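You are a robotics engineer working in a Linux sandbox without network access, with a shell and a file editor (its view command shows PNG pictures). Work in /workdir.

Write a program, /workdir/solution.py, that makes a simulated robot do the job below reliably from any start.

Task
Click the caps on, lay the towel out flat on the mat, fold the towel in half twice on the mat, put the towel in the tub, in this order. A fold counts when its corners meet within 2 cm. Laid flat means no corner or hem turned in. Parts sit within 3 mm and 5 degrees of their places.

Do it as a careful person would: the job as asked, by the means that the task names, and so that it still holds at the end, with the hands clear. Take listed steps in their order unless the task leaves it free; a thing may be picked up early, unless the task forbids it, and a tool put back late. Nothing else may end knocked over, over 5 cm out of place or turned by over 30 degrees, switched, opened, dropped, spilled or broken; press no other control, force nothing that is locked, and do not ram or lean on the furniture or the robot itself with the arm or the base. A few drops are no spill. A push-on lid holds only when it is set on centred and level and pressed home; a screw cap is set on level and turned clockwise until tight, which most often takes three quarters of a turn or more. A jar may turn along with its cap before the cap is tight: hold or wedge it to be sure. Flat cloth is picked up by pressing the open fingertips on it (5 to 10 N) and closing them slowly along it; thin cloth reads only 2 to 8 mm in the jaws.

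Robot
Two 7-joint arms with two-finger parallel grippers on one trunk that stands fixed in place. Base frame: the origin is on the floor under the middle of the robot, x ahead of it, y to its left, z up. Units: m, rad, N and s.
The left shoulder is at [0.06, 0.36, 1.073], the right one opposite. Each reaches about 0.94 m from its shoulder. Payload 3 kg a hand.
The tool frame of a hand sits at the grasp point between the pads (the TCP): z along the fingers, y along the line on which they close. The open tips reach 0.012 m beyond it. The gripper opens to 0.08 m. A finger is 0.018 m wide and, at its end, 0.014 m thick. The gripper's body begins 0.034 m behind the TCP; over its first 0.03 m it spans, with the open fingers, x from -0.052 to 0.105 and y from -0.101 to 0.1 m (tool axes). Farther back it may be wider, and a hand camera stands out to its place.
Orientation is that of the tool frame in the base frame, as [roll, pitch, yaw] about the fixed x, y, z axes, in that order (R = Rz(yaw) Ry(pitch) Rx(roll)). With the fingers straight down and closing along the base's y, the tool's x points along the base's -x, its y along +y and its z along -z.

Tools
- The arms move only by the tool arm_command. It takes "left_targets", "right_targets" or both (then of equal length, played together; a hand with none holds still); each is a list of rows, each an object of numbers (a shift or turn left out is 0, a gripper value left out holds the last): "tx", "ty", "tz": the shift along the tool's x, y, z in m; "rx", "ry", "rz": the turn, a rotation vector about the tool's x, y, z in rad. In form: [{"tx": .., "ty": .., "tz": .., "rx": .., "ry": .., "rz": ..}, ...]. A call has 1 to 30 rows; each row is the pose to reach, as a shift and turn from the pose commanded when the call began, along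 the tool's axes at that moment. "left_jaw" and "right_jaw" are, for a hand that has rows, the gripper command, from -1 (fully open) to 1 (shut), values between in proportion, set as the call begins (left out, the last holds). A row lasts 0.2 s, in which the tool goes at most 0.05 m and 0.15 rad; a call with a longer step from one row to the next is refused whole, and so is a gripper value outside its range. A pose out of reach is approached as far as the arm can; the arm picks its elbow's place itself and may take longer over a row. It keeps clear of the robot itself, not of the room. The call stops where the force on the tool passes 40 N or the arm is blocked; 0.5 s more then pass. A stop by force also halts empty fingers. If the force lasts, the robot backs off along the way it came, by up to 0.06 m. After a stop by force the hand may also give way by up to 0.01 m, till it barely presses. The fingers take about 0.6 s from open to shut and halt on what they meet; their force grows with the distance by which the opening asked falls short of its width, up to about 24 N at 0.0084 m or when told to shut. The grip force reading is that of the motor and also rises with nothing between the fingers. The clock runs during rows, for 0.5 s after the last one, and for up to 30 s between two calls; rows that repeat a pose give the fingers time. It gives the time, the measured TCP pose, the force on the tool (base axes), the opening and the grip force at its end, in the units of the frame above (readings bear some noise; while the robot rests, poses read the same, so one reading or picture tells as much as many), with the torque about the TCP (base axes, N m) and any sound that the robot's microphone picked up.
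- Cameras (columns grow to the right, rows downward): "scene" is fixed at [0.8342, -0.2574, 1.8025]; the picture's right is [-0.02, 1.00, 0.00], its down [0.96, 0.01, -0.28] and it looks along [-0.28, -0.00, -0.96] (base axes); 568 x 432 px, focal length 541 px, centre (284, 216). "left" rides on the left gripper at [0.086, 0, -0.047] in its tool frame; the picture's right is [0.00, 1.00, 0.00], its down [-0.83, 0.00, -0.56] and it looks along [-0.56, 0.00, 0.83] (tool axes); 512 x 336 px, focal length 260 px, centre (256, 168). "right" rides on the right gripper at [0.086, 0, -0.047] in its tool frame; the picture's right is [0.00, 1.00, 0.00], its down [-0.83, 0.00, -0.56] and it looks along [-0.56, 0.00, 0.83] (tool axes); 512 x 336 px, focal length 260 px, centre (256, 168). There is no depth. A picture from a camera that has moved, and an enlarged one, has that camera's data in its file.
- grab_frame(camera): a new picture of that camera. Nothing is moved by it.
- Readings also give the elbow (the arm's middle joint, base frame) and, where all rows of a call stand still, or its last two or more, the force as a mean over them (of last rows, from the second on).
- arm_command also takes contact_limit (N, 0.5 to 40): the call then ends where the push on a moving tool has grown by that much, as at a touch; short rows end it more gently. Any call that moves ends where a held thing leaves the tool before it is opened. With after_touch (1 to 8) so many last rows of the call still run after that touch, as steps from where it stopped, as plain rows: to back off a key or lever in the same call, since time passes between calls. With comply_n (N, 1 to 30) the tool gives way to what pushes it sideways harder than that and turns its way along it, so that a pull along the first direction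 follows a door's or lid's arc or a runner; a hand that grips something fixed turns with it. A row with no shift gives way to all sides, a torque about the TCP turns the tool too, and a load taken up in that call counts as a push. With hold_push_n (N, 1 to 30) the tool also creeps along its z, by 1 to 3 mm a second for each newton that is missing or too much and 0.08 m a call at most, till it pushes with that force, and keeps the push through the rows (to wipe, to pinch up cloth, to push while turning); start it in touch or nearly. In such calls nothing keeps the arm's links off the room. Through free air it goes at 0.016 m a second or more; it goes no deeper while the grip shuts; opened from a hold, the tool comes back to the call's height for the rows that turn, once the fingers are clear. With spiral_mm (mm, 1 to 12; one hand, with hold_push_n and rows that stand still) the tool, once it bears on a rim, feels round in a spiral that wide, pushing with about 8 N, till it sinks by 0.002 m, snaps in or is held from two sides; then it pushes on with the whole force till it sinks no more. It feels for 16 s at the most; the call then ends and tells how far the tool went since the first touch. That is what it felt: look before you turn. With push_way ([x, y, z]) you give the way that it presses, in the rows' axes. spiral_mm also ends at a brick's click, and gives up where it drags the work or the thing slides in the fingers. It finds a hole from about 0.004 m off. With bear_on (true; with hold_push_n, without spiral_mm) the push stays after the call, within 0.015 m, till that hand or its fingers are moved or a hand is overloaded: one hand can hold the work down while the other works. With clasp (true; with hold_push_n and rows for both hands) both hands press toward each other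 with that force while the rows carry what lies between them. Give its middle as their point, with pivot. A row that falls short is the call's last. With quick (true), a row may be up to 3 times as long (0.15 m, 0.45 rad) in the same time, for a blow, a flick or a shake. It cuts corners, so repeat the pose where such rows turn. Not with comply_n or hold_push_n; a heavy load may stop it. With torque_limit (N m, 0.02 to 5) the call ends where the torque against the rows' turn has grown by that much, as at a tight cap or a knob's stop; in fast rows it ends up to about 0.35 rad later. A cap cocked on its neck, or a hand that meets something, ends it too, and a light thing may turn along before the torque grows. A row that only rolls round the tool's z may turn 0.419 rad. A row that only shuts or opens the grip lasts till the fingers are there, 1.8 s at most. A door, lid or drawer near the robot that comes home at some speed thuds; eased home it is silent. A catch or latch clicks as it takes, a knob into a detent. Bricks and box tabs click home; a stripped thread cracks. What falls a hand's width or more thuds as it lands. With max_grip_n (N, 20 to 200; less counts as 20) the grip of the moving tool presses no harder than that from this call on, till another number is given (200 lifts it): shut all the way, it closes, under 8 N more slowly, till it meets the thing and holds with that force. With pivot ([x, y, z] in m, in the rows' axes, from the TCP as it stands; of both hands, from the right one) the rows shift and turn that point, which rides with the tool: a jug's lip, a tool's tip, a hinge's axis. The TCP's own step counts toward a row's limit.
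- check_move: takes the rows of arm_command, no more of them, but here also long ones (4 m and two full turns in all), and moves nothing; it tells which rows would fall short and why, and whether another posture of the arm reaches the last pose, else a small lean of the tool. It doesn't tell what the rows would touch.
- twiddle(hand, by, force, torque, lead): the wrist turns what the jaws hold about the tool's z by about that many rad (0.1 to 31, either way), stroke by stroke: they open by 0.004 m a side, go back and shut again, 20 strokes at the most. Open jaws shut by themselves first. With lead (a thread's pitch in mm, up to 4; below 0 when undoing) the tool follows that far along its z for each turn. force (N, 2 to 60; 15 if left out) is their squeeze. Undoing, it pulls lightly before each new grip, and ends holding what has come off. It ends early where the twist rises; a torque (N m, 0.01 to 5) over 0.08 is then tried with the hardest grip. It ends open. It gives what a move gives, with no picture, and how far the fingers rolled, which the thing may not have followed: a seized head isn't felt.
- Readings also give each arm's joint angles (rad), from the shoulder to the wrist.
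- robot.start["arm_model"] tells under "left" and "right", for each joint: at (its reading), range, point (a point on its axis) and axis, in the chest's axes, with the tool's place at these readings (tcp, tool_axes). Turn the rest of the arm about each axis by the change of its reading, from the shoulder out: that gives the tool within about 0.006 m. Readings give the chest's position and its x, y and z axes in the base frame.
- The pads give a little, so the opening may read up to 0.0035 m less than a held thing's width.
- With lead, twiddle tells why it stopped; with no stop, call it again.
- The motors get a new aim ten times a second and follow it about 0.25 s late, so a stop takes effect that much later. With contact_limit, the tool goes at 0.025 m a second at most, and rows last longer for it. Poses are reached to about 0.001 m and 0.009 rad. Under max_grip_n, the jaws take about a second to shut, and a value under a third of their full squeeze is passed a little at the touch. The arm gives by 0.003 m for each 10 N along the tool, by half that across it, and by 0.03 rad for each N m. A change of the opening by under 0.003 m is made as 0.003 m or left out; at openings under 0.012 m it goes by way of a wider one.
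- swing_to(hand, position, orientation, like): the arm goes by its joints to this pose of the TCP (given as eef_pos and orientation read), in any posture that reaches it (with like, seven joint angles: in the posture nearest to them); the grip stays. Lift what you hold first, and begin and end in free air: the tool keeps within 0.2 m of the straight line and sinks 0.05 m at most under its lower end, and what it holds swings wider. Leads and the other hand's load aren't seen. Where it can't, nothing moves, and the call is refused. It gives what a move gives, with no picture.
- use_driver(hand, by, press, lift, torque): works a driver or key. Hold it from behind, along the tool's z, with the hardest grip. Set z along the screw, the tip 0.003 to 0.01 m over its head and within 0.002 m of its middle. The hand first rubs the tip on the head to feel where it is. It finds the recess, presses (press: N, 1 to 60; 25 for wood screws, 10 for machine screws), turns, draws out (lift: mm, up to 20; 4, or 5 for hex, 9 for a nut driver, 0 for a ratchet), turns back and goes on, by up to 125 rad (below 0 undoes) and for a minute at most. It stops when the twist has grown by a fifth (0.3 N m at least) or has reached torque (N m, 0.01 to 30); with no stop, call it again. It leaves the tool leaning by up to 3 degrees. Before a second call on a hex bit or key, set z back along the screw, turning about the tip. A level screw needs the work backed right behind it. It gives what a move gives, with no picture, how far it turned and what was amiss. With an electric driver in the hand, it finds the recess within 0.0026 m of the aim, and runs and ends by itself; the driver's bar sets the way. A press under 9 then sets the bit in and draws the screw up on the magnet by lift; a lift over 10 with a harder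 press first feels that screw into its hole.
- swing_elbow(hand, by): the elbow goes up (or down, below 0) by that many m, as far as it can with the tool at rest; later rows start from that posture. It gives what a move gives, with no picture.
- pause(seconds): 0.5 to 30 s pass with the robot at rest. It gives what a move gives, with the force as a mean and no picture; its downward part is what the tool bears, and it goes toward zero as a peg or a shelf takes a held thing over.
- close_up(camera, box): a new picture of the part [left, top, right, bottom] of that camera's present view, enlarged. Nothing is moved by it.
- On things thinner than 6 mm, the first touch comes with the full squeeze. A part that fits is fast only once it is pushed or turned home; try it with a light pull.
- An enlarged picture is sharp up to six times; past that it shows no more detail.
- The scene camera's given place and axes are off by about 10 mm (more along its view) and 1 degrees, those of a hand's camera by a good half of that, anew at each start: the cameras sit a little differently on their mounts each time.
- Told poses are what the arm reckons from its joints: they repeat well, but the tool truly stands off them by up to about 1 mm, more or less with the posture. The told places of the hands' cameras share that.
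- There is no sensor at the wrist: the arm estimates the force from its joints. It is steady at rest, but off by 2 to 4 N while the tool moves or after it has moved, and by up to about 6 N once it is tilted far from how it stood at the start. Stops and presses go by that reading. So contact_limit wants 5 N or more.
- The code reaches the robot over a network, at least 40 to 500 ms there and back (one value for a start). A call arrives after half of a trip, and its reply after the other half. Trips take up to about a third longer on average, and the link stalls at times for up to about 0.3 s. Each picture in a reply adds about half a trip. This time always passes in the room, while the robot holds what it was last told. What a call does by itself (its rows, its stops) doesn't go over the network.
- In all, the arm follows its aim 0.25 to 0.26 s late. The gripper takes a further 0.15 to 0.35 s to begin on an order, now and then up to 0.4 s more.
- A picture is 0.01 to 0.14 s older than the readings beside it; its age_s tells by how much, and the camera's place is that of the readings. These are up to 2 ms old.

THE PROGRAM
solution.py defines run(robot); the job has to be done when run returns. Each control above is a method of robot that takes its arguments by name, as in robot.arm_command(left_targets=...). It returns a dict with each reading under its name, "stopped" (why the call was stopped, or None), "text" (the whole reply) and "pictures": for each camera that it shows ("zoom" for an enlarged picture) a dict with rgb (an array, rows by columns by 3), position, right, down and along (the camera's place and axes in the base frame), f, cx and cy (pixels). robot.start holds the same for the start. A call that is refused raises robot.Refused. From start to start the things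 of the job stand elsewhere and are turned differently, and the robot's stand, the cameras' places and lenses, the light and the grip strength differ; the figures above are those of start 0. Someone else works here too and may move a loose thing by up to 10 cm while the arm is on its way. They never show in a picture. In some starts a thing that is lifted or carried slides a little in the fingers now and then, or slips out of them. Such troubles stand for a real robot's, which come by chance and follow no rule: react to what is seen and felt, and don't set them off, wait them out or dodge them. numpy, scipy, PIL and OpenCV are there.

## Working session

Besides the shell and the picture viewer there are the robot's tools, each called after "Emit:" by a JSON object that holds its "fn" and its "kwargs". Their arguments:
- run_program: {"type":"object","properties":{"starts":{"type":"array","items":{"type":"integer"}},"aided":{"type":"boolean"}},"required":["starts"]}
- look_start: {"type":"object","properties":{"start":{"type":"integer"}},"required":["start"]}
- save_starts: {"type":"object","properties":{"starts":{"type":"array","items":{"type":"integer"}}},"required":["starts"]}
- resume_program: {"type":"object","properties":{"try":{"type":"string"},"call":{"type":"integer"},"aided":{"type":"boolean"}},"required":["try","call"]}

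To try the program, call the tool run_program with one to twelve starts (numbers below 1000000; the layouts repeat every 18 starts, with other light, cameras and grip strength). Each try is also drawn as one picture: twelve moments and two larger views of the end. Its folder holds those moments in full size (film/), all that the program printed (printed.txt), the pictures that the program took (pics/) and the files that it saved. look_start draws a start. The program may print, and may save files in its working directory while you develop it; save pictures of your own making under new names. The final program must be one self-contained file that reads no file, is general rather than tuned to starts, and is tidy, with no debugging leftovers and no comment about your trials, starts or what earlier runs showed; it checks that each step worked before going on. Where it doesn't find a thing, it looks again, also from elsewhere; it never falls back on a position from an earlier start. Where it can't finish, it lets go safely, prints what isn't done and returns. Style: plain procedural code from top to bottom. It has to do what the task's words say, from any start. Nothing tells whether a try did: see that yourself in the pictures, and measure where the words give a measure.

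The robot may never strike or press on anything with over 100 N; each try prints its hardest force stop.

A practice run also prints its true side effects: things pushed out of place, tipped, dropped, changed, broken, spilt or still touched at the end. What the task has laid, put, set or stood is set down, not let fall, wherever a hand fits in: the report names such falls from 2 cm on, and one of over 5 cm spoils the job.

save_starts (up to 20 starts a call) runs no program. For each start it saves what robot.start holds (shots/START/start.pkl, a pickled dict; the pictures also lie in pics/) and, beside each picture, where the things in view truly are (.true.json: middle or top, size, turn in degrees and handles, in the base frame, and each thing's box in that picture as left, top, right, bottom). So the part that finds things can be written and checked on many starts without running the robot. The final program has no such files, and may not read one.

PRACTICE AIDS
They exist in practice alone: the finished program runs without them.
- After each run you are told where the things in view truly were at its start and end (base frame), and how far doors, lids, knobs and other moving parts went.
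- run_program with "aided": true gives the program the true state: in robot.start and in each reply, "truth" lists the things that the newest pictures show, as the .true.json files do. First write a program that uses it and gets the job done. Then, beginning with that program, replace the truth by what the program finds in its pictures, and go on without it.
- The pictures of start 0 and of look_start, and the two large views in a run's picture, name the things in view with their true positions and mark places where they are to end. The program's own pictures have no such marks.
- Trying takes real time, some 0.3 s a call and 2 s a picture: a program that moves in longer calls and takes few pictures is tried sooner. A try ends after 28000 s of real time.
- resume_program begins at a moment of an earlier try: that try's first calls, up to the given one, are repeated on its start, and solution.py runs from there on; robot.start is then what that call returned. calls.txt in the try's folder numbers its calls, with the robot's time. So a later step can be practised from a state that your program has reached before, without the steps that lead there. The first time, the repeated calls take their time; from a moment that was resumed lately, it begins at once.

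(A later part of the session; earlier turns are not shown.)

```bash
cd /workdir && ls && cat src/a_base.py
```

```text
__pycache__
cache
dev
pics
runs
shots
solution.py
src
start0
"""Click the port caps on, lay the towel flat on the mat, fold it twice and put it in the tub.

A hand's pose is [x, y, z, yaw, lean_x, lean_y]: the TCP, the turn about the vertical (0: closing
along y, camera on the robot's side) and how far the fingers lean toward +x and +y (rad).
"""
import itertools
from types import SimpleNamespace

import cv2
import numpy as np
from scipy.optimize import least_squares
from scipy.spatial.transform import Rotation

TABLE = 0.74
MAT_TOP = 0.741
MAT_SIDE = 0.36
TIP = 0.012                     # the fingertips reach this far beyond the TCP
SIDES = ("left", "right")
OTHER = {"left": "right", "right": "left"}
INWARD = {"left": -1, "right": 1}
CHEST = np.array([0.0, 0.0, 1.073])
SHOULDER = {side: CHEST + [0.06, -0.36 * INWARD[side], 0.0] for side in SIDES}
FINGERS_DOWN = np.diag([-1.0, 1.0, -1.0])

# The bench around the mat's middle, as boxes (x from, x to, y from, y to, top).
BENCH = np.array([
    [-2.0, 2.0, -1.0, -0.395, 3.0],         # wall
    [-0.35, 1.0, 0.555, 1.5, 0.88],         # side counter
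    [-0.15, 0.6, 0.585, 1.5, 0.96],         # things on the counter
    [0.05, 0.6, 0.61, 1.5, 1.22],           # press
    [0.33, 0.7, -0.21, 0.21, 1.01],         # leaflet
    [0.22, 0.27, -0.165, -0.115, 0.815],    # filter bell
    [0.22, 0.29, -0.09, 0.06, 0.78],        # filter base
    [0.245, 0.265, -0.025, -0.005, 0.867],  # its stem
    [0.22, 0.25, 0.085, 0.115, 0.79],       # new screen
    [0.235, 0.265, 0.145, 0.175, 0.79],     # burnt screen
    [0.26, 0.30, 0.20, 0.24, 0.751],        # screen retainer
    [0.135, 0.225, -0.33, -0.21, 0.77],     # scrap tray
])

W = SimpleNamespace()           # the robot, its last readings and what has been found so far


class Unfinished(Exception):
    """A step could not be done."""


# ---------------------------------------------------------------- geometry

def unit(v):
    v = np.asarray(v, float)
    return v / max(np.linalg.norm(v), 1e-9)


def heading(v):
    return float(np.arctan2(v[1], v[0]))


def toward(angle):
    return np.array([np.cos(angle), np.sin(angle)])


def left_of(v):
    return np.array([-v[1], v[0]])


def wrap(angle, period=2 * np.pi):
    return (angle + period / 2) % period - period / 2


def pose_at(xy, z, yaw=0.0, lean=(0.0, 0.0)):
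    return np.array([xy[0], xy[1], z, yaw, lean[0], lean[1]], float)


def raised(pose, by):
    return pose + [0, 0, by, 0, 0, 0]


def axes_of(pose):
    """The tool's axes at a pose, or at each of several."""
    pose = np.asarray(pose)
    lean = Rotation.from_rotvec(pose[..., [5, 4, 3]] * [1, -1, 0])
    return (lean * Rotation.from_rotvec(pose[..., 3:4] * [0, 0, 1])).as_matrix() @ FINGERS_DOWN


# ---------------------------------------------------------------- room for the arms

def arm_frames(side, joints):
    """For rows of joint angles: a point on each joint's axis, the axes, the TCP and the tool's axes."""
    model = W.robot.start["arm_model"][side]
    turn, shift = np.tile(np.eye(3), (len(joints), 1, 1)), np.tile(CHEST, (len(joints), 1))
    points, axes = [], []
    for angle, point, axis in zip((joints - model["at"]).T, model["point"], model["axis"]):
        points.append(turn @ point + shift)
        axes.append(turn @ axis)
        cross = np.cross(np.eye(3), axis)
        angle = angle[:, None, None]
        turn = turn @ (np.eye(3) + np.sin(angle) * cross + (1 - np.cos(angle)) * (cross @ cross))
        shift = points[-1] - turn @ point
    return (np.stack(points, 1), np.stack(axes, 1), turn @ model["tcp"] + shift,
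            turn @ np.transpose(model["tool_axes"]))


def posture(side, poses, tuck=0.0):
    """Joint angles for poses, with the elbow up and `tuck` m inward, and how far each falls short."""
    poses = np.atleast_2d(poses)
    wanted, limits = axes_of(poses), np.array(W.robot.start["arm_model"][side]["range"])
    out = poses[:, :2] - 0.207 * wanted[:, :2, 2] - SHOULDER[side][:2]
    bearing = np.arctan2(out[:, 1], out[:, 0])
    inward = INWARD[side] * np.c_[-np.sin(bearing), np.cos(bearing), 0 * bearing]
    joints = np.tile([8 * tuck, 0.4, -8 * tuck, 2.0, 0.0, 0.8, 0.0], (len(poses), 1))
    joints[:, 0] += INWARD[side] * bearing
    joints[:, 6] += INWARD[side] * (bearing - poses[:, 3])
    easy = np.diag([0, 0, 0.002, 0, 0.004, 0, 0])
    for _ in range(16):
        points, axes, tcp, tool = arm_frames(side, joints)
        miss = np.c_[poses[:, :3] - tcp, 0.15 * np.cross(tool, wanted, axis=1).sum(2)]
        elbow = np.cross(axes, points[:, 3:4] - points) @ inward[..., None] * (np.arange(7) < 3)[:, None]
        slopes = np.concatenate([np.cross(axes, tcp[:, None] - points), 0.3 * axes, 0.06 * elbow,
                                 np.broadcast_to(easy, (len(poses), 7, 7))], 2)
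        errors = np.c_[miss, 0.06 * (tuck - ((points[:, 3] - SHOULDER[side]) * inward).sum(1)), -joints @ easy]
        change = np.linalg.solve(slopes @ slopes.transpose(0, 2, 1) + 2e-5 * np.eye(7), slopes @ errors[..., None])[..., 0]
        joints = joints + change / np.maximum(1, abs(change).max(1, keepdims=True) / 0.4)
        joints = np.clip(joints, limits[:, 0] + [0.1, 0.1, 0.1, 0.55, 0.1, 0.1, 0.1], limits[:, 1] - 0.06)
    return joints, np.linalg.norm(miss, axis=1)


def followed(side, joints, start, end):
    """The postures that the arm passes on a straight way, and how far it falls short at the end."""
    limits = np.array(W.robot.start["arm_model"][side]["range"])
    steps = 2 + int(np.linalg.norm(end[:3] - start[:3]) / 0.02 + np.linalg.norm(end[3:] - start[3:]) / 0.1)
    poses, path = np.linspace(start, end, steps), []
    for position, wanted in zip(poses[:, :3], axes_of(poses)):
        for _ in range(3):
            points, axes, tcp, tool = (part[0] for part in arm_frames(side, joints[None]))
            miss = np.r_[position - tcp, 0.5 * np.cross(tool, wanted, axis=0).sum(1)]
            free = (joints > limits[:, 0]) & (joints < limits[:, 1])
            slopes = np.c_[np.cross(axes, tcp - points), axes] * np.where(free, 1, 0.1)[:, None]
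            change = slopes @ np.linalg.solve(slopes.T @ slopes + 1e-4 * np.eye(6), miss)
            joints = np.clip(joints + change * np.where(free, 1, 0.1), limits[:, 0], limits[:, 1])
        path.append(joints)
    return np.array(path), float(np.linalg.norm(miss * [1, 1, 1, 0.2, 0.2, 0.2]))


def hand_balls(gap):
    """Balls (x, y, z, radius) in tool axes that cover the hand; the last six are the fingers."""
    balls = [(x, y, z, 0.008) for x in (-0.018, 0.018) for y in np.linspace(-0.093, 0.093, 11)
             for z in (-0.042, -0.09)]
    balls += [(-0.044, y, z, 0.008) for y in (-0.01, 0.01) for z in (-0.046, -0.07)]
    balls += [(0.09, 0, -0.054, 0.02), (0.055, 0, -0.068, 0.012), (0, 0, -0.13, 0.048)]
    balls += [(0, way * (gap / 2 + out), z, 0.009) for way in (-1, 1)
              for out, z in ((0.006, 0.002), (0.008, -0.012), (0.016, -0.027))]
    return np.array(balls)


def arm_balls(side, joints, gap):
    """For rows of joint angles, the centres and radii of balls that cover the links and the hand."""
    points, axes, tcp, tool = arm_frames(side, joints)
    elbow, wrist, forearm, along = points[:, 3], points[:, 5], INWARD[side] * axes[:, 4], tool[..., 2]
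    across = -INWARD[side] * np.cross(along, tcp - wrist) / 0.088
    links = [(tcp - 0.207 * along, 0.05), (tcp - 0.257 * along, 0.048), (wrist, 0.06),
             (wrist + 0.075 * across, 0.055), (wrist - 0.12 * forearm + 0.07 * across, 0.04),
             (wrist - 0.24 * forearm, 0.065), (elbow + 0.065 * axes[:, 3], 0.065),
             (elbow - 0.065 * axes[:, 3], 0.065)]
    hand = hand_balls(gap)
    centres = np.concatenate([np.stack([centre for centre, _ in links], 1),
                              tcp[:, None] + hand[:, :3] @ tool.transpose(0, 2, 1)], 1)
    return centres, np.r_[[radius + 0.01 for _, radius in links], hand[:, 3]]


def box_gap(centres, radii, boxes):
    """For each set of balls, the least distance to boxes that stand up from the floor."""
    p = centres[..., None, :]
    d = np.stack([np.maximum(boxes[:, 0] - p[..., 0], p[..., 0] - boxes[:, 1]),
                  np.maximum(boxes[:, 2] - p[..., 1], p[..., 1] - boxes[:, 3]),
                  p[..., 2] - boxes[:, 4]], -1)
    outside = np.linalg.norm(np.maximum(d, 0), axis=-1) + np.minimum(d.max(-1), 0)
    return (outside - radii[:, None]).min((-1, -2))


def clearance(side, joints, gap=0.0, things=None):
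    """For rows of joint angles, the arm's least distance from the bench and the things on it."""
    centres, radii = arm_balls(side, joints, gap)
    gaps = [box_gap(centres - [*W.mat, 0], radii, BENCH), (centres[..., 2] - radii)[:, :-6].min(1) - TABLE + 0.004]
    for middle, yaw, boxes in W.things.values() if things is None else things:
        turn = Rotation.from_rotvec([0, 0, yaw]).as_matrix()
        gaps.append(box_gap((centres - [*middle, 0]) @ turn, radii, boxes))
    return np.min(gaps, 0)


def room(side, poses, gap=0.0, things=None, tuck=0.0):
    """The clearance at each pose; below zero also where the pose is out of reach."""
    joints, miss = posture(side, poses, tuck)
    return np.where(miss < 0.001, clearance(side, joints, gap, things), -0.01 - miss)


def room_between(joints):
    """The least distance between the two arms, for rows of joint angles ({side: rows})."""
    (a, a_radii), (b, b_radii) = (arm_balls(side, np.atleast_2d(joints[side]), 0.05) for side in SIDES)
    return (np.linalg.norm(a[:, :, None] - b[:, None], axis=-1) - a_radii[:, None] - b_radii).min((1, 2))


def way_room(ways, starts):
    """The least room that the arms have on their ways ({side: poses}) from postures ({side: joints})."""
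    paths, space = {side: joints_of(side) for side in SIDES}, 0.012
    for side, way in ways.items():
        path = [starts[side][None]]
        for start, end in zip(way, way[1:]):
            leg, miss = followed(side, path[-1][-1], start, end)
            path.append(leg[np.linspace(0, len(leg) - 1, 7, dtype=int)[1:]])
            space = min(space, 0.012 - 3 * max(miss - 0.002, 0))
        paths[side] = np.vstack(path)
        space = min(space, clearance(side, paths[side], 0.03).min())
    return min(space, room_between(paths).min())


def within_reach(side, pose):
    """The pose, leaned away from the shoulder as far as is needed to reach it."""
    out = unit(pose[:2] - SHOULDER[side][:2])
    leaned = pose + np.outer(np.arange(0, 1.2, 0.05), [0, 0, 0, 0, *out])
    if np.linalg.norm(pose[:3] - SHOULDER[side]) < 0.55:
        return pose
    return leaned[np.maximum(posture(side, leaned)[1], 0.0008).argmin()]


# ---------------------------------------------------------------- motion

def call(control, **arguments):
    reply = getattr(W.robot, control)(**arguments)
    W.now.update(reply)
    W.snaps += "snap" in reply.get("heard", "")
    return reply


def measured(side):
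    axes = Rotation.from_euler("xyz", W.now[side + "_orientation"]).as_matrix()
    return np.array(W.now[side + "_eef_pos"]), axes


def joints_of(side):
    return np.array(W.now[side + "_joint angles"])


def pose_of(side):
    position, axes = measured(side)
    lean = unit(axes[:2, 2]) * np.arccos(np.clip(-axes[2, 2], -1, 1))
    upright = axes_of(pose_at((0, 0), 0, 0, lean)) @ FINGERS_DOWN
    yaw = heading(-(upright.T @ axes)[:, 0])
    guess = heading(position - SHOULDER[side]) - INWARD[side] * joints_of(side)[6]
    return np.array([*position, guess + wrap(yaw - guess), *lean])


def opening(side):
    return W.now[side + "_finger_gap"]


def jaw_value(gap):
    return float(np.clip(1 - gap / 0.04, -1, 1))


def row_to(origin, pose):
    position, axes = origin
    shift = axes.T @ (pose[:3] - position)
    turn = Rotation.from_matrix(axes.T @ axes_of(pose)).as_rotvec()
    return dict(zip(("tx", "ty", "tz", "rx", "ry", "rz"), map(float, (*shift, *turn))))


def move(ways, step=0.045, gaps=None, rest=0, **options):
    """Take hands through their poses together ({side: poses}); returns why it stopped, if it did."""
    ways = {side: np.vstack([pose_of(side), poses]) for side, poses in ways.items()}
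    legs = np.diff(np.stack(list(ways.values())), axis=1)
    cost = np.maximum(np.linalg.norm(legs[..., :3], axis=-1) / step,
                      np.linalg.norm(legs[..., 3:], axis=-1) / 0.13).max(0) + 1e-6
    knots = np.r_[0, np.cumsum(cost)]
    times = np.linspace(0, knots[-1], int(np.ceil(knots[-1])) + 1)[1:]
    times = np.r_[times, [knots[-1]] * rest]
    paths = {side: np.stack([np.interp(times, knots, column) for column in way.T], 1)
             for side, way in ways.items()}
    origins = {side: measured(side) for side in ways}
    options.update({side + "_jaw": jaw_value(gap) for side, gap in (gaps or {}).items()})
    for first in range(0, len(times), 30):
        part = {side: path[first:first + 30] for side, path in paths.items()}
        rows = {side + "_targets": [row_to(origins[side], pose) for pose in part[side]] for side in ways}
        stopped = call("arm_command", **rows, **options)["stopped"]
        if stopped:
            return stopped
        origins = {side: (part[side][-1, :3], axes_of(part[side][-1])) for side in ways}
    return None


def stand(sides, rows=1, gap=None, **options):
    """Keep hands where they are for some rows, with a new opening if one is given."""
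    for side in sides:
        options[side + "_targets"] = [{"tz": 0.0}] * rows
        if gap is not None:
            options[side + "_jaw"] = jaw_value(gap)
    return call("arm_command", **options)


def swing(side, pose, joints):
    """Take a hand to a pose by its joints, so that the arm ends in a known posture."""
    angles = Rotation.from_matrix(axes_of(pose)).as_euler("xyz")
    try:
        call("swing_to", hand=side, position=pose[:3].tolist(), orientation=angles.tolist(), like=joints.tolist())
    except W.robot.Refused as e:
        say('REFUSED', e)
        move({side: pose})


def travel(side, goal, gap=None, height=0.90, tuck=0.0, above=0.0):
    """Take a hand to a pose, or to a point `above` it, by a way that is clear of the room and the other arm."""
    here, hover, ways = pose_of(side), raised(goal, above), []
    arrived = followed(side, posture(side, goal, tuck)[0][0], goal, hover)[0][-1]
    for lift, inset in ((0, 0), (0, 0.05), (0.03, 0.05), (0.03, 0.1), (0.08, 0.1), (0.15, 0.15)):
        ends, legs, short = [], [], 0.0
        for pose, joints in ((here, joints_of(side)), (hover, arrived)):
            end = pose.copy()
            if end[2] < height + lift + 0.03 * bool(inset):
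                end[:3] = *(end[:2] + inset * unit(W.mat + [-0.05, 0] - end[:2])), max(end[2], height + lift)
                end = within_reach(side, end)
            leg, miss = followed(side, joints, pose, end)
            ends, legs, short = ends + [end], legs + [leg], max(short, miss - 0.002)
        path = np.vstack([legs[0][1:], np.linspace(legs[0][-1], legs[1][-1], 16), legs[1][:0:-1]])
        crossing = slice(len(legs[0]), len(legs[0]) + 14)
        space = min(clearance(side, path[crossing], 0.06).min(), clearance(side, path).min() + 0.012, 0.012,
                    room_between({side: path, OTHER[side]: joints_of(OTHER[side])}).min() + 0.02) - 3 * short
        ways.append((space, ends, legs[1][-1]))
        if space == 0.012:
            break
    space, ends, joints = max(ways, key=lambda way: way[0])
    if space < 0.008: say('tight way', space)
    if np.linalg.norm(ends[0] - here) > 0.005:
        move({side: ends[0]})
    swing(side, ends[1], joints)
    if gap is not None or np.linalg.norm(ends[1] - hover) > 0.001:
        move({side: hover}, gaps=None if gap is None else {side: gap})


def parking(side):
    """A pose from which the arm hides nothing on the mat and leaves the other arm its room."""
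    if side == "left":
        return pose_at((0.42, max(W.mat[1] + 0.42, 0.2)), 1.05)
    return pose_at((0.44, min(W.mat[1] - 0.22, -0.37)), 1.02)


def park(*sides):
    for side in sides:
        if np.linalg.norm(pose_of(side)[:3] - parking(side)[:3]) > 0.01:
            travel(side, parking(side))


# ---------------------------------------------------------------- cameras

def colour_cast(rgb):
    """The tint that a camera gives to the grey things which fill most of its view."""
    pixels = cv2.blur(rgb.astype(np.float32), (5, 5))[::4, ::4].reshape(-1, 3)
    pixels = pixels[(pixels.min(1) > 50) & (pixels.max(1) < 245)]
    tints, cast = pixels / pixels.mean(1, keepdims=True), np.ones(3, np.float32)
    for spread in (0.16, 0.08, 0.04):
        grey = abs(tints - cast).max(1) < spread
        if grey.sum() > 100:
            cast = np.median(tints[grey], 0)
    return cast


def corrected(picture, camera, error=None):
    """A picture with its camera's true place, from the error of the mount (turn, shift)."""
    error = W.error[camera] if error is None else error
    axes = np.stack([picture["right"], picture["down"], picture["along"]], 1)
    return SimpleNamespace(rgb=picture["rgb"], told=picture, camera=camera, f=picture["f"],
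                           centre=np.array([picture["cx"], picture["cy"]]) - 0.5,
                           eye=picture["position"] + axes @ error[3:],
                           axes=axes @ cv2.Rodrigues(np.array(error[:3], float))[0])


def look(camera):
    return corrected(call("grab_frame", camera=camera)["pictures"][camera], camera)


def expected_view(side, position, axes):
    """The camera of a hand whose tool is at this position, with these axes."""
    start = W.robot.start
    view = corrected(start["pictures"][side], side)
    turn = axes @ Rotation.from_euler("xyz", start[side + "_orientation"]).as_matrix().T
    view.eye, view.axes = position + turn @ (view.eye - start[side + "_eef_pos"]), turn @ view.axes
    return view


def close_look(camera, points, margin):
    """An enlarged picture of the part of a hand camera's view that holds the points."""
    view = expected_view(camera, *measured(camera))
    pixels, size = project(view, points), np.array(view.rgb.shape[1::-1])
    low = np.clip(pixels.min(0) - margin, 0, size - 40)
    high = np.clip(pixels.max(0) + margin, low + 40, size)
    reply = call("close_up", camera=camera, box=[int(v) for v in (*low, *high)])
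    return corrected(reply["pictures"]["zoom"], camera)


def project(view, points):
    local = (np.asarray(points, float) - view.eye) @ view.axes
    return view.centre + view.f * local[..., :2] / np.maximum(local[..., 2:], 1e-3)


def on_plane(view, pixels, z):
    flat = (np.asarray(pixels, float) - view.centre) / view.f
    rays = np.concatenate([flat, np.ones_like(flat[..., :1])], -1) @ view.axes.T
    return view.eye[:2] + rays[..., :2] * (z - view.eye[2]) / np.minimum(rays[..., 2:], -1e-3)


def from_above(view, image, corner, size, z, cell):
    """An image of the view laid onto the plane at z: rows run along x, columns along y."""
    x, y = np.meshgrid(*(corner[i] + np.arange(0, size[i], cell) for i in (0, 1)), indexing="ij")
    pixels = project(view, np.stack([x, y, np.full_like(x, z)], -1)).astype(np.float32)
    return cv2.remap(image, pixels[..., 0], pixels[..., 1], cv2.INTER_LINEAR)


def channels(view):
    smooth = cv2.GaussianBlur(view.rgb.astype(np.float32), (0, 0), 0.7) / W.cast[view.camera]
    return smooth[..., 0], smooth[..., 1], smooth[..., 2]


def contours_of(mask, least=0):
    found = cv2.findContours(mask.astype(np.uint8), cv2.RETR_EXTERNAL, cv2.CHAIN_APPROX_NONE)[0]
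    return sorted((c[:, 0] for c in found if cv2.contourArea(c) > least), key=cv2.contourArea, reverse=True)


def looking(side, target, yaw, distance, slant):
    """The pose from which the hand's camera sees a point, looking `slant` off the vertical."""
    pose = pose_at(target, 0, yaw, (slant - 0.597) * toward(yaw))
    sight = np.r_[np.sin(slant) * toward(yaw), -np.cos(slant)]
    pose[:3] = np.r_[target[:2], TABLE] - distance * sight - axes_of(pose) @ [0.086, 0, -0.047]
    return within_reach(side, pose)


# ---------------------------------------------------------------- the mat, and the cameras' true places

def greenness(view):
    r, g, b = channels(view)
    return np.where(g > 0.93 * b, (g - r) / (g + r + 10), 0).astype(np.float32)


def rough_mat(views):
    """The middle of the square that holds the most green, or None."""
    corner, cell = np.array([0.1, -1.0]), 0.004
    green = np.max([from_above(view, greenness(view), corner, (1.0, 1.6), MAT_TOP, cell) > 0.16
                    for view in views], 0)
    cover = cv2.blur(green.astype(np.float32), (int(MAT_SIDE / cell),) * 2, borderType=cv2.BORDER_CONSTANT)
    if cover.max() < 0.4:
        return None
    return corner + cell * np.argwhere(cover > cover.max() - 0.01).mean(0)


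def mat_edge(view):
    """Pixels on the outline of the mat."""
    r, g, _ = channels(view)
    excess = (g - r) * cv2.dilate(np.uint8(greenness(view) > 0.16), np.ones((5, 5)))
    plateau = cv2.dilate(cv2.blur(excess, (3, 3)), np.ones((9, 9)))
    outline = contours_of(cv2.resize(excess - 0.5 * plateau, None, fx=2, fy=2) > 0)[0][::6] / 2 - 0.25
    inside = (outline > 2).all(1) & (outline < np.array(view.rgb.shape[1::-1]) - 3).all(1)
    return outline[inside]


def fit_cameras(views):
    """Fit the mat's place, the hand cameras' mounts and the blur of edges to the mat's outline."""
    edges = [(SIDES.index(view.camera), view.told, mat_edge(view)) for view in views]

    def misfit(x):
        parts = [x[2:3] / 0.002, x[3:15] / np.tile([0.02] * 3 + [0.01] * 3, 2) * 0.3]
        for index, told, pixels in edges:
            view = corrected(told, SIDES[index], x[3 + 6 * index:9 + 6 * index])
            points = on_plane(view, pixels, MAT_TOP)
            local = (points - x[:2]) @ np.array([toward(x[2]), left_of(toward(x[2]))]).T
            distance = np.hypot(np.linalg.norm(points - view.eye[:2], axis=1), view.eye[2] - MAT_TOP)
            parts.append((abs(local).max(1) - MAT_SIDE / 2) * view.f / distance + 100 * x[15])
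        return np.concatenate(parts)

    x = np.r_[W.mat, 0, W.error["left"], W.error["right"], 0.005]
    for scale in (10, 3, 1, 0.5):
        x = least_squares(misfit, x, loss="cauchy", f_scale=scale, x_scale=0.01, max_nfev=25).x
    W.mat, W.error["left"], W.error["right"] = x[:2], x[3:9], x[9:15]
    return np.mean(abs(misfit(x)) < 1)


def find_mat():
    views = [corrected(W.robot.start["pictures"][name], name) for name in W.error]
    W.mat = rough_mat(views)
    if W.mat is None:
        move({side: pose_at((0.42, SHOULDER[side][1] * 0.9), 1.12) for side in SIDES})
        W.mat = rough_mat([look(name) for name in W.error])
    if W.mat is None:
        raise Unfinished("the mat was not found")
    sights = {"left": [((-0.05, 0.06), -1.5, 0.40), ((-0.08, 0.08), -0.8, 0.36), ((-0.13, 0.14), 0.3, 0.2)],
              "right": [((-0.05, -0.03), 0.0, 0.42), ((-0.10, 0.02), 1.2, 0.30), ((-0.12, -0.13), -1.2, 0.2)]}
    views = []
    for side in SIDES:
        park(OTHER[side])
        for offset, yaw, distance in sights[side]:
            travel(side, looking(side, W.mat + offset, yaw, distance, 0.5))
            views.append(look(side))
    if fit_cameras(views) < 0.5:
        raise Unfinished("the mat's outline does not fit the pictures")


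def begin(robot):
    W.robot, W.now, W.things, W.snaps = robot, dict(robot.start), {}, 0
    W.error = {name: np.zeros(6) for name in ("scene", *SIDES)}
    W.cast = {name: colour_cast(robot.start["pictures"][name]["rgb"]) for name in W.error}
```

```bash
cd /workdir && cat src/c_cloth.py src/d_fold.py
```

```text
# ---------------------------------------------------------------- seeing the towel

CELL = 0.001
TUB = np.array([[-0.1, 0.1, -0.1, -0.094, 0.79], [-0.1, 0.1, 0.094, 0.1, 0.79],
                [-0.1, -0.094, -0.1, 0.1, 0.79], [0.094, 0.1, -0.1, 0.1, 0.79]])


def red(view):
    """Where a picture shows the red of the towel."""
    r, g, b = channels(view)
    return (r - g > 0.28 * r + 4) & (g - b < 0.3 * (r - b) + 4)


def unhidden(view):
    """The pixels of a picture taken just now that no arm hides."""
    free = np.ones(view.rgb.shape[:2], np.uint8)
    for side in SIDES:
        centres, radii = arm_balls(side, joints_of(side)[None], opening(side))
        own = slice(-6, None) if side == view.camera else slice(None)
        for centre, radius in zip(centres[0, own], radii[own]):
            depth = (centre - view.eye) @ view.axes[:, 2]
            if depth > radius + 0.01:
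                size = view.f * (radius * 1.3 + (0.003 if side == view.camera else 0.012)) / depth
                cv2.circle(free, np.int32(project(view, centre)), int(size), 0, -1)
    return free


def bench_map(view, mask, z=MAT_TOP + 0.002):
    """A mask laid onto the bench: 1 where it holds, -1 where it does not, 0 where the bench is not seen."""
    plane = from_above(view, np.float32(mask * 2.0 - 1) * unhidden(view), W.mat + [-0.3, -0.3], (0.56, 0.86), z, CELL)
    return np.sign(plane)


def towel_in(maps):
    """The towel's outline (anticlockwise) in maps of the bench, and whether all of it was seen."""
    cloth = np.uint8((np.max(maps, 0) > 0) & (np.min(maps, 0) >= 0))
    cloth[522:, :220] = 0       # the filter bell is red as well
    found = contours_of(cv2.morphologyEx(cloth, cv2.MORPH_OPEN, np.ones((3, 3))), 3000)
    if not found:
        return None, False
    unseen = cv2.dilate(np.uint8(~np.any(maps, 0)), np.ones((7, 7)))
    ring = np.vstack([found[0], found[0][:1]])[:, ::-1] * CELL
    way = np.r_[0, np.cumsum(np.linalg.norm(np.diff(ring, axis=0), axis=1))]
    ring = np.stack([np.interp(np.arange(0, way[-1], CELL), way, column) for column in ring.T], 1)
    if cv2.contourArea(np.float32(ring), True) < 0:
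        ring = ring[::-1]
    return W.mat + [-0.3, -0.3] + ring, not unseen[found[0][:, 1], found[0][:, 0]].any()


def corners_of(outline):
    """The points of an outline, each with its way inward and how much it is like a flat corner (0 to 1)."""
    count = len(outline)
    ahead, behind = (np.roll(outline, way * 22, 0) - outline for way in (-1, 1))
    angles = np.arctan2(ahead[:, 0] * behind[:, 1] - ahead[:, 1] * behind[:, 0], (ahead * behind).sum(1)) % (2 * np.pi)
    corners = []
    for i in np.argsort(angles)[:np.sum(angles < 2.45)]:
        if all(abs(wrap(i - corner.index, count)) > 24 for corner in corners):
            (p, a, first), (q, b, second) = (line_through(outline[(i + way * np.arange(8, 55)) % count]) for way in (1, -1))
            blunt = np.hypot((outline[i] - p) @ left_of(a), (outline[i] - q) @ left_of(b))
            flaws = np.array([a @ b / 0.2, max(first, second) / 0.0028, blunt / 0.007])
            square = np.exp(-flaws @ flaws)
            inward = unit(a + b) if square > 0.2 else unit(ahead[i] + behind[i])
            corners.append(SimpleNamespace(index=i, xy=outline[i], inward=inward, angle=angles[i], square=square))
    return corners


def line_through(points):
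    """The middle and the direction of a run of points, and how far they stray from that line."""
    middle = points.mean(0)
    along = np.linalg.svd(points - middle, full_matrices=False)[2][0]
    return middle, along * np.sign(along @ (points[-1] - points[0])), abs((points - middle) @ left_of(along)).max()


def frame_of(outline):
    """The four points where the straight sides of a roughly oblong outline would meet, anticlockwise."""
    box = cv2.boxPoints(cv2.minAreaRect(np.float32(outline))).astype(float)
    box = box[np.argsort([heading(point - box.mean(0)) for point in box])]
    for reach in (0.02, 0.005):
        lines = []
        for a, b in zip(box, np.roll(box, -1, 0)):
            part = (outline - a) @ (b - a) / ((b - a) @ (b - a))
            near = (abs(part - 0.5) < 0.36) & (abs((outline - a) @ left_of(unit(b - a))) < reach)
            lines.append(line_through(outline[near] if near.sum() > 20 else np.array([a, b]))[:2])
        box = np.array([p + a * ((q - p) @ left_of(b)) / (a @ left_of(b)) for (p, a), (q, b) in zip(lines[-1:] + lines, lines)])
    return box


def area_of(outline):
    return cv2.contourArea(np.float32(outline))


def towel_view(side):
    """A new picture of a hand's camera, and its map of the towel."""
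    view = look(side)
    W.view = view
    return bench_map(view, red(view))


def see_towel():
    """Look at the towel from two places or more, beginning where it was left; returns its outline."""
    maps = []
    for turn in range(8):
        side = "left" if W.towel[1] > W.mat[1] + 0.25 else "right"
        aim = np.clip(W.towel + [0.02, 0.08 * (-1) ** turn], W.mat - [0.2, 0.15], W.mat + [0.15, 0.36])
        park(OTHER[side])
        travel(side, looking(side, aim, 0.0, 0.40 + 0.02 * (turn // 2), 0.3), 0.08)
        maps.append(towel_view(side))
        outline, whole = towel_in(maps)
        if outline is None:
            W.towel, maps = W.mat + [(0.1, 0.35), (0.0, 0.0), (-0.1, 0.3)][turn % 3], []
            continue
        W.towel = (outline.min(0) + outline.max(0)) / 2
        if len(maps) > (1 if whole else 3):
            return outline
    raise Unfinished("the towel was not found")


# ---------------------------------------------------------------- handling cloth

TOWEL_SIDE = 0.29
TOUCH = MAT_TOP + TIP + 0.0015  # height of the TCP with the fingertips on one layer of cloth
BITE = 0.017                    # how far from a corner's tip the fingers take it


def in_yaw_range(side, xy, yaw):
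    """The same turn of the hand, as the angle that the wrist can make at a place."""
    middle = heading(xy - SHOULDER[side][:2]) + 0.78 * INWARD[side]
    return middle + wrap(yaw - middle)


def low_poses(side, xy, closing, turns, gap):
    """Poses with the fingertips on the cloth that close about along a direction, the best first."""
    poses, costs = [], []
    for turn, half, lean in itertools.product(turns, (0.5, -0.5), (0.0, 0.2, -0.2, 0.4, -0.4, -0.6, -0.8)):
        yaw = in_yaw_range(side, xy, heading(closing) + turn + half * np.pi)
        poses.append(pose_at(xy - 0.004 * lean * toward(yaw), TOUCH + 0.005 * abs(lean), yaw, lean * toward(yaw)))
        costs.append(0.012 * abs(turn) + 0.005 * abs(lean) + 0.001 * abs(yaw))
    space = room(side, np.array(poses), gap)
    best = []
    for i in np.argsort(costs - np.minimum(space, 0.006)):
        if space[i] > 0.001 and all(abs(poses[i][3] - pose[3]) > 0.1 for pose in best):
            best.append(poses[i])
    return best


def grips_at(side, corner, bite=BITE):
    """Ways to pinch a corner, the best first: a sharp one across its tip, any from its tip inward."""
    xy, grips = corner.xy + bite * corner.inward, []
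    if corner.angle < 1.95:
        gap = min(0.08, 2 * (bite + 0.009) * np.tan(max(corner.angle, 1.4) / 2) + 0.01)
        grips += [SimpleNamespace(pose=pose, gap=gap, across=True, corner=corner)
                  for pose in low_poses(side, xy, left_of(corner.inward), (0.0, 0.2, -0.2, 0.4, -0.4), gap)]
    if not grips or corner.square < 0.2:
        grips += [SimpleNamespace(pose=pose, gap=2 * bite + 0.012, across=False, corner=corner)
                  for pose in low_poses(side, xy, corner.inward, (0.0, 0.35, -0.35, 0.7, -0.7), 2 * bite + 0.012)]
    return grips


def holds_cloth(side):
    return 0.0012 < opening(side) < 0.03


def touch_down(poses, force):
    """Lower the fingertips until they bear on what lies at poses ({side: pose}), and press with about that force."""
    for side, pose in poses.items():
        for limit in (5, 8):
            move({side: raised(pose, -0.008)}, step=0.003, contact_limit=limit)
            if pose_of(side)[2] < pose[2] + 0.0025:
                break
    move({side: raised(pose_of(side), -0.0003 * force) for side in poses})


def pinch(side, grip, tuck=0.0):
    """Press the open fingertips down at a corner and close them; tells whether they hold cloth."""
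    corner = grip.corner
    travel(side, grip.pose, grip.gap, 0.86, tuck, 0.05)
    for deeper in (0.0, 0.004, 0.008):
        outline, _ = towel_in([towel_view(side)])
        if outline is None or np.linalg.norm(outline - corner.xy, axis=1).min() > 0.03:
            return False
        shifts = [seen.xy - corner.xy for seen in corners_of(outline) if seen.inward @ corner.inward > 0.7]
        shift = min([shift for shift in shifts if np.linalg.norm(shift) < 0.025] or [np.zeros(2)], key=np.linalg.norm)
        aim = grip.pose + [*(shift + deeper * corner.inward), 0, 0, 0, 0]
        if room(side, aim, grip.gap, tuck=tuck)[0] < -0.002:
            return False
        move({side: raised(aim, 0.015)}, gaps={side: grip.gap + 2.5 * deeper})
        touch_down({side: aim}, 6)
        stand([side], 3, 0.0, hold_push_n=7, push_way=(-measured(side)[1][2]).tolist(), max_grip_n=20)
        show('pinch %s %s %s' % (grip.across, shift.round(3), deeper), side)
        if holds_cloth(side):
            grip.pose = aim
            move({side: raised(aim, 0.006)})
            return True
        move({side: raised(grip.pose, 0.05)}, gaps={side: grip.gap})
    return False


def let_go(*sides):
    stand(sides, 2, 0.04)
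    move({side: raised(pose_of(side), 0.04) for side in sides}, step=0.03)


def press_flat(poses):
    """Press with shut fingertips on what lies at poses ({side: pose}) below the hands."""
    move({side: raised(pose, 0.035) for side, pose in poses.items()}, gaps={side: 0.0 for side in poses}, rest=2)
    move({side: raised(pose, 0.008) for side, pose in poses.items()}, step=0.01)
    touch_down(poses, 5)
    move({side: raised(pose, 0.05) for side, pose in poses.items()})


def carry(ways, **options):
    """Move hands that hold the towel; if that fails, put down what they still hold. Tells whether it worked."""
    stopped = move(ways, **options)
    if not stopped and all(map(holds_cloth, ways)):
        return True
    say('CARRY FAILED', stopped)
    for z in (None, 0.79):
        move({side: within_reach(side, pose_at(W.mat + [-0.05, 0.03 - 0.11 * INWARD[side]], z or max(pose_of(side)[2], 0.86),
                                               pose_of(side)[3])) for side in ways})
    let_go(*ways)
    return False


def laying(first, last, length):
    """Points (xy, z, part of the way) on which a hand draws cloth that hangs by a length out on the bench."""
    return [(first + (1 - left ** 2) * (last - first), TOUCH + 0.003 + left * length, 1 - left)
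            for left in (1.0, 0.7, 0.4, 0.15, 0.0)]


# ---------------------------------------------------------------- spreading the towel

def lane():
    """How far to the left of the mat's middle the towel has room beside the manifold."""
    middle, yaw, _ = W.things["manifold"]
    edge = middle[1] + 0.075 * abs(np.sin(yaw)) + 0.02 * abs(np.cos(yaw))
    return float(np.clip(edge + 0.008 + TOWEL_SIDE / 2 - W.mat[1], 0.0, 0.033))


def one_hand_way(side, grip, first, last):
    """From a grip up till the towel hangs over `first` (to the fifth pose), and down onto the bench toward `last`."""
    pose, turn = grip.pose, wrap(heading(last - first) - heading(-grip.corner.inward))
    yaw = in_yaw_range(side, last, pose[3] + turn)
    steps = [(pose[:2] + 0.03 * unit(W.towel - pose[:2]), 0.82, pose[3]), (W.towel, 1.0, (pose[3] + yaw) / 2),
             (W.towel, 1.16, yaw), (first, 1.16, yaw)] + [(xy, z, yaw) for xy, z, _ in laying(first, last, 0.38)]
    return [pose] + [within_reach(side, pose_at(*step)) for step in steps]


def hang_by_one(corners):
    """Hang the towel from the first of some corners that can be had, and draw it out on the bench."""
    lines = W.mat + [((-0.14, -0.09), (0.12, 0.27)), ((-0.12, -0.02), (0.13, 0.33)), ((-0.02, -0.03), (0.12, 0.38)),
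                     ((0.12, 0.28), (-0.14, -0.07))]
    for corner, side in itertools.product(corners, SIDES):
        for line, grip in itertools.product(lines, grips_at(side, corner)[:3]):
            way = one_hand_way(side, grip, *line)
            park(OTHER[side])
            if way_room({side: way}, {side: posture(side, grip.pose)[0][0]}) > 0.001:
                snap('one', W.view, None, [corner.xy])
                if pinch(side, grip) and carry({side: way[1:5]}, rest=3) and carry({side: way[5:]}, step=0.035):
                    let_go(side)
                    W.towel = line.mean(0)
                return
    raise Unfinished("no part of the towel is within reach")


def two_hand_ways(grips, span, style):
    """From two grips up till the towel hangs between the hands (to the fifth pose), and down onto the mat."""
    left, right = (grips[side].pose[:2] for side in SIDES)
    angle, middle, ways = wrap(heading(left - right) - np.pi / 2), (left + right) / 2, {}
    first, last = (W.mat + [x, lane()] for x in style.x)
    for side, grip in grips.items():
        out, squared = -INWARD[side], grip.pose[3] - angle
        hanging = squared + wrap(np.pi / 2 - squared, np.pi)
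        steps = [(middle, 0.81, 0.0, 0), *((middle + part * (W.mat + [0.0, lane()] - middle), z, part, 1)
                                           for part, z in ((0.33, 0.95), (0.67, 1.06), (1.0, 1.07)))]
        poses = [pose_at(xy + out * (np.linalg.norm(left - right) / 2 - 0.01) * toward(np.pi / 2 + angle * (1 - part)), z,
                         grip.pose[3] + part * (hanging - grip.pose[3]), (0, -out * style.lean * leaning))
                 for xy, z, part, leaning in steps]
        poses += [pose_at(xy + [0, out * span / 2], z, hanging + part * style.back * (squared - hanging),
                          (0, -out * style.lean * (1 - part)))
                  for xy, z, part in [(first, 1.06, 0.0)] + laying(first, last, style.length)]
        ways[side] = [grip.pose] + [within_reach(side, pose) for pose in poses]
    return ways


def lay_styles(pair):
    """Ways to draw the hanging towel onto the mat, the best first; the same face up leaves the tips as they were."""
    away = [(-0.2, 0.12), (-0.17, 0.13)] if pair.by_hem else [(-0.21, 0.11), (-0.17, 0.12)]
    back = [(0.16, -0.15), (0.13, -0.16)]
    return [SimpleNamespace(x=x, lean=lean, back=(x in away) == pair.trails_near, length=0.265 if pair.by_hem else 0.285)
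            for x in (away + back if pair.trails_near else back + away) for lean in (0.0, 0.45)]


def stretch():
    """Draw the hands apart until the cloth between them is taut; returns their distance."""
    here = {side: pose_of(side) for side in SIDES}
    line = here["left"][:2] - here["right"][:2]
    more = (0.39 - np.linalg.norm(line)) * unit(line)
    move({side: here[side] - [*(INWARD[side] * more / 2), 0, 0, 0, 0] for side in SIDES}, step=0.004, contact_limit=5)
    return np.linalg.norm(pose_of("left")[:3] - pose_of("right")[:3])


def pairs_of(outline, corners):
    """Pairs of corners (for the left and the right hand) from which the towel may fall open, the best first."""
    pairs = []
    for a, b in itertools.permutations(corners, 2):
        span, angle = np.linalg.norm(a.xy - b.xy), abs(wrap(heading(a.xy - b.xy) - np.pi / 2))
        if span < 0.19 or angle > 2.0:
            continue
        off = (outline - b.xy) @ left_of(unit(a.xy - b.xy))
        bulge = min(off.max(), -off.min())
        by_hem = abs(span - TOWEL_SIDE + 0.015) < 0.03 and bulge < 0.02
        fresh = np.clip(np.linalg.norm((a.xy + b.xy) / 2 - W.held), 0.05, 0.25)
        merit = (min(span, 0.3) - 3 * max(span - 0.31, 0) - 3 * bulge - 0.02 * angle + fresh - 0.2
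                 + (0.15 if by_hem else 0.05) * (a.square + b.square) - 0.04 * (max(a.angle, 1.7) + max(b.angle, 1.7) - 3.4))
        pairs.append(SimpleNamespace(corners={"left": a, "right": b}, span=span, by_hem=by_hem, merit=merit,
                                     trails_near=off.mean() > 0))
    return sorted((pair for pair in pairs if pair.merit > 0.1), key=lambda pair: -pair.merit)


def plan_two_hands(corners, styles, ways_of):
    """Grips, the right elbow's tuck and the first of some styles for which the arms have room, or None."""
    options = {side: grips_at(side, corners[side]) for side in SIDES}
    choices = []
    for choice, tuck in itertools.product(sorted(itertools.product(*(range(len(options[side])) for side in SIDES)), key=sum),
                                          (0.0, 0.12)):
        grips = {side: options[side][i] for side, i in zip(SIDES, choice)}
        starts = {side: posture(side, grips[side].pose, tuck * (side == "right"))[0][0] for side in SIDES}
        if room_between(starts)[0] > 0.015:
            choices.append((grips, tuck, starts))
        if len(choices) == 6:
            break
    for style, (grips, tuck, starts) in itertools.product(styles, choices):
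        if way_room(ways_of(grips, style), starts) > 0.001:
            return grips, tuck, style
    return None


def take_both(grips, tuck):
    park("right")
    if pinch("left", grips["left"]) and pinch("right", grips["right"], tuck):
        return True
    let_go(*SIDES)
    return False


def hang_by_two(pair, grips, tuck, style):
    """Hang the towel from two corners, stretch it and draw it down onto the mat."""
    if not take_both(grips, tuck):
        return
    W.towel = W.mat
    if not carry({side: way[1:5] for side, way in two_hand_ways(grips, pair.span, style).items()}):
        return
    span = stretch() - 0.006
    look('scene'); own('hang %.3f' % span)
    starts, options = {side: joints_of(side) for side in SIDES}, []
    for style in [style] + lay_styles(pair):
        ways = {side: [pose_of(side)] + way[5:] for side, way in two_hand_ways(grips, span, style).items()}
        options.append((min(way_room(ways, starts), 0.001), ways))
        if options[-1][0] == 0.001:
            break
    space, ways = max(options, key=lambda option: option[0])
    say('lay', space, style)
    if carry({side: way[1] for side, way in ways.items()}, rest=3) and carry({side: way[2:] for side, way in ways.items()}, step=0.03):
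        W.held = np.mean([way[-1][:2] for way in ways.values()], 0)
        let_go(*SIDES)
        if pair.by_hem:
            for side in SIDES: peek('laid_' + side, side, ways[side][-1][:2], 0.04)
            press_flat({side: raised(way[-1], -0.003) for side, way in ways.items()})
            for side in SIDES: peek('pressed_' + side, side, ways[side][-1][:2], 0.04)


def spread_towel():
    """Lay the towel out flat on the mat; returns its corners."""
    W.held, best, stalled = np.zeros(2), 0.0, 0
    for _ in range(W.rounds):
        outline = see_towel()
        corners, frame, cover = corners_of(outline), frame_of(outline), area_of(outline) / TOWEL_SIDE ** 2
        sides = np.linalg.norm(frame - np.roll(frame, 1, 0), axis=1)
        lacking = np.linalg.norm(outline - frame[:, None], axis=-1).min(1)
        say('SEEN %.3f' % cover, sides.round(3), lacking.round(3), brief(corners)); own()
        if cover > 0.95 and abs(sides - TOWEL_SIDE).max() < 0.014 and lacking.max() < 0.025:
            snap('flat', W.view, outline, frame)
            return frame
        stalled, best = 0 if cover > best + 0.03 else stalled + 1, max(best, cover)
        pairs = pairs_of(outline, corners) if np.linalg.norm(outline.max(0) - outline.min(0)) > 0.33 and stalled < 3 else []
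        for pair in pairs[:4]:
            plan = plan_two_hands(pair.corners, lay_styles(pair), lambda grips, style: two_hand_ways(grips, pair.span - 0.025, style))
            say('pair %.3f %.3f' % (pair.merit, pair.span), pair.by_hem, plan and plan[1:])
            if plan:
                snap('two', W.view, outline, [c.xy for c in pair.corners.values()])
                hang_by_two(pair, *plan)
                break
        else:
            hang_by_one(sorted(corners, key=lambda corner: -corner.square - 3 * np.linalg.norm(corner.xy - W.towel)))
            W.held, best, stalled = np.zeros(2), 0.0, 0
    outline = see_towel(); snap('last', W.view, outline)
    raise Unfinished("the towel does not lie flat")


# ---------------------------------------------------------------- folding

def mirrored(xy, a, b):
    """A point's image in the fold that takes point a onto point b."""
    across = unit(b - a)
    return xy + 2 * (((a + b) / 2 - xy) @ across) * across


def named(frame):
    """The corners of an oblong as near right, far right, far left, near left."""
    frame = np.roll(frame, -np.argmin(frame.sum(1)), 0)
    return [SimpleNamespace(xy=xy, inward=unit(unit(before - xy) + unit(after - xy)), angle=np.pi / 2, square=1.0)
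            for before, xy, after in zip(np.roll(frame, 1, 0), frame, np.roll(frame, -1, 0))]


def fold_way(side, pose, goal, turn, height, lean=(0.0, 0.0)):
    """From a grip over an arch to a point, turning the hand on the way."""
    steps = [(0.1, 0.45), (0.3, 0.85), (0.5, 1.0), (0.7, 0.85), (0.9, 0.45), (1.0, 0.0)]
    return [pose] + [within_reach(side, pose_at(pose[:2] + part * (goal - pose[:2]), TOUCH + 0.006 + rise * height,
                                                pose[3] + part * turn, pose[4:] + part * (lean - pose[4:])))
                     for part, rise in steps]
```

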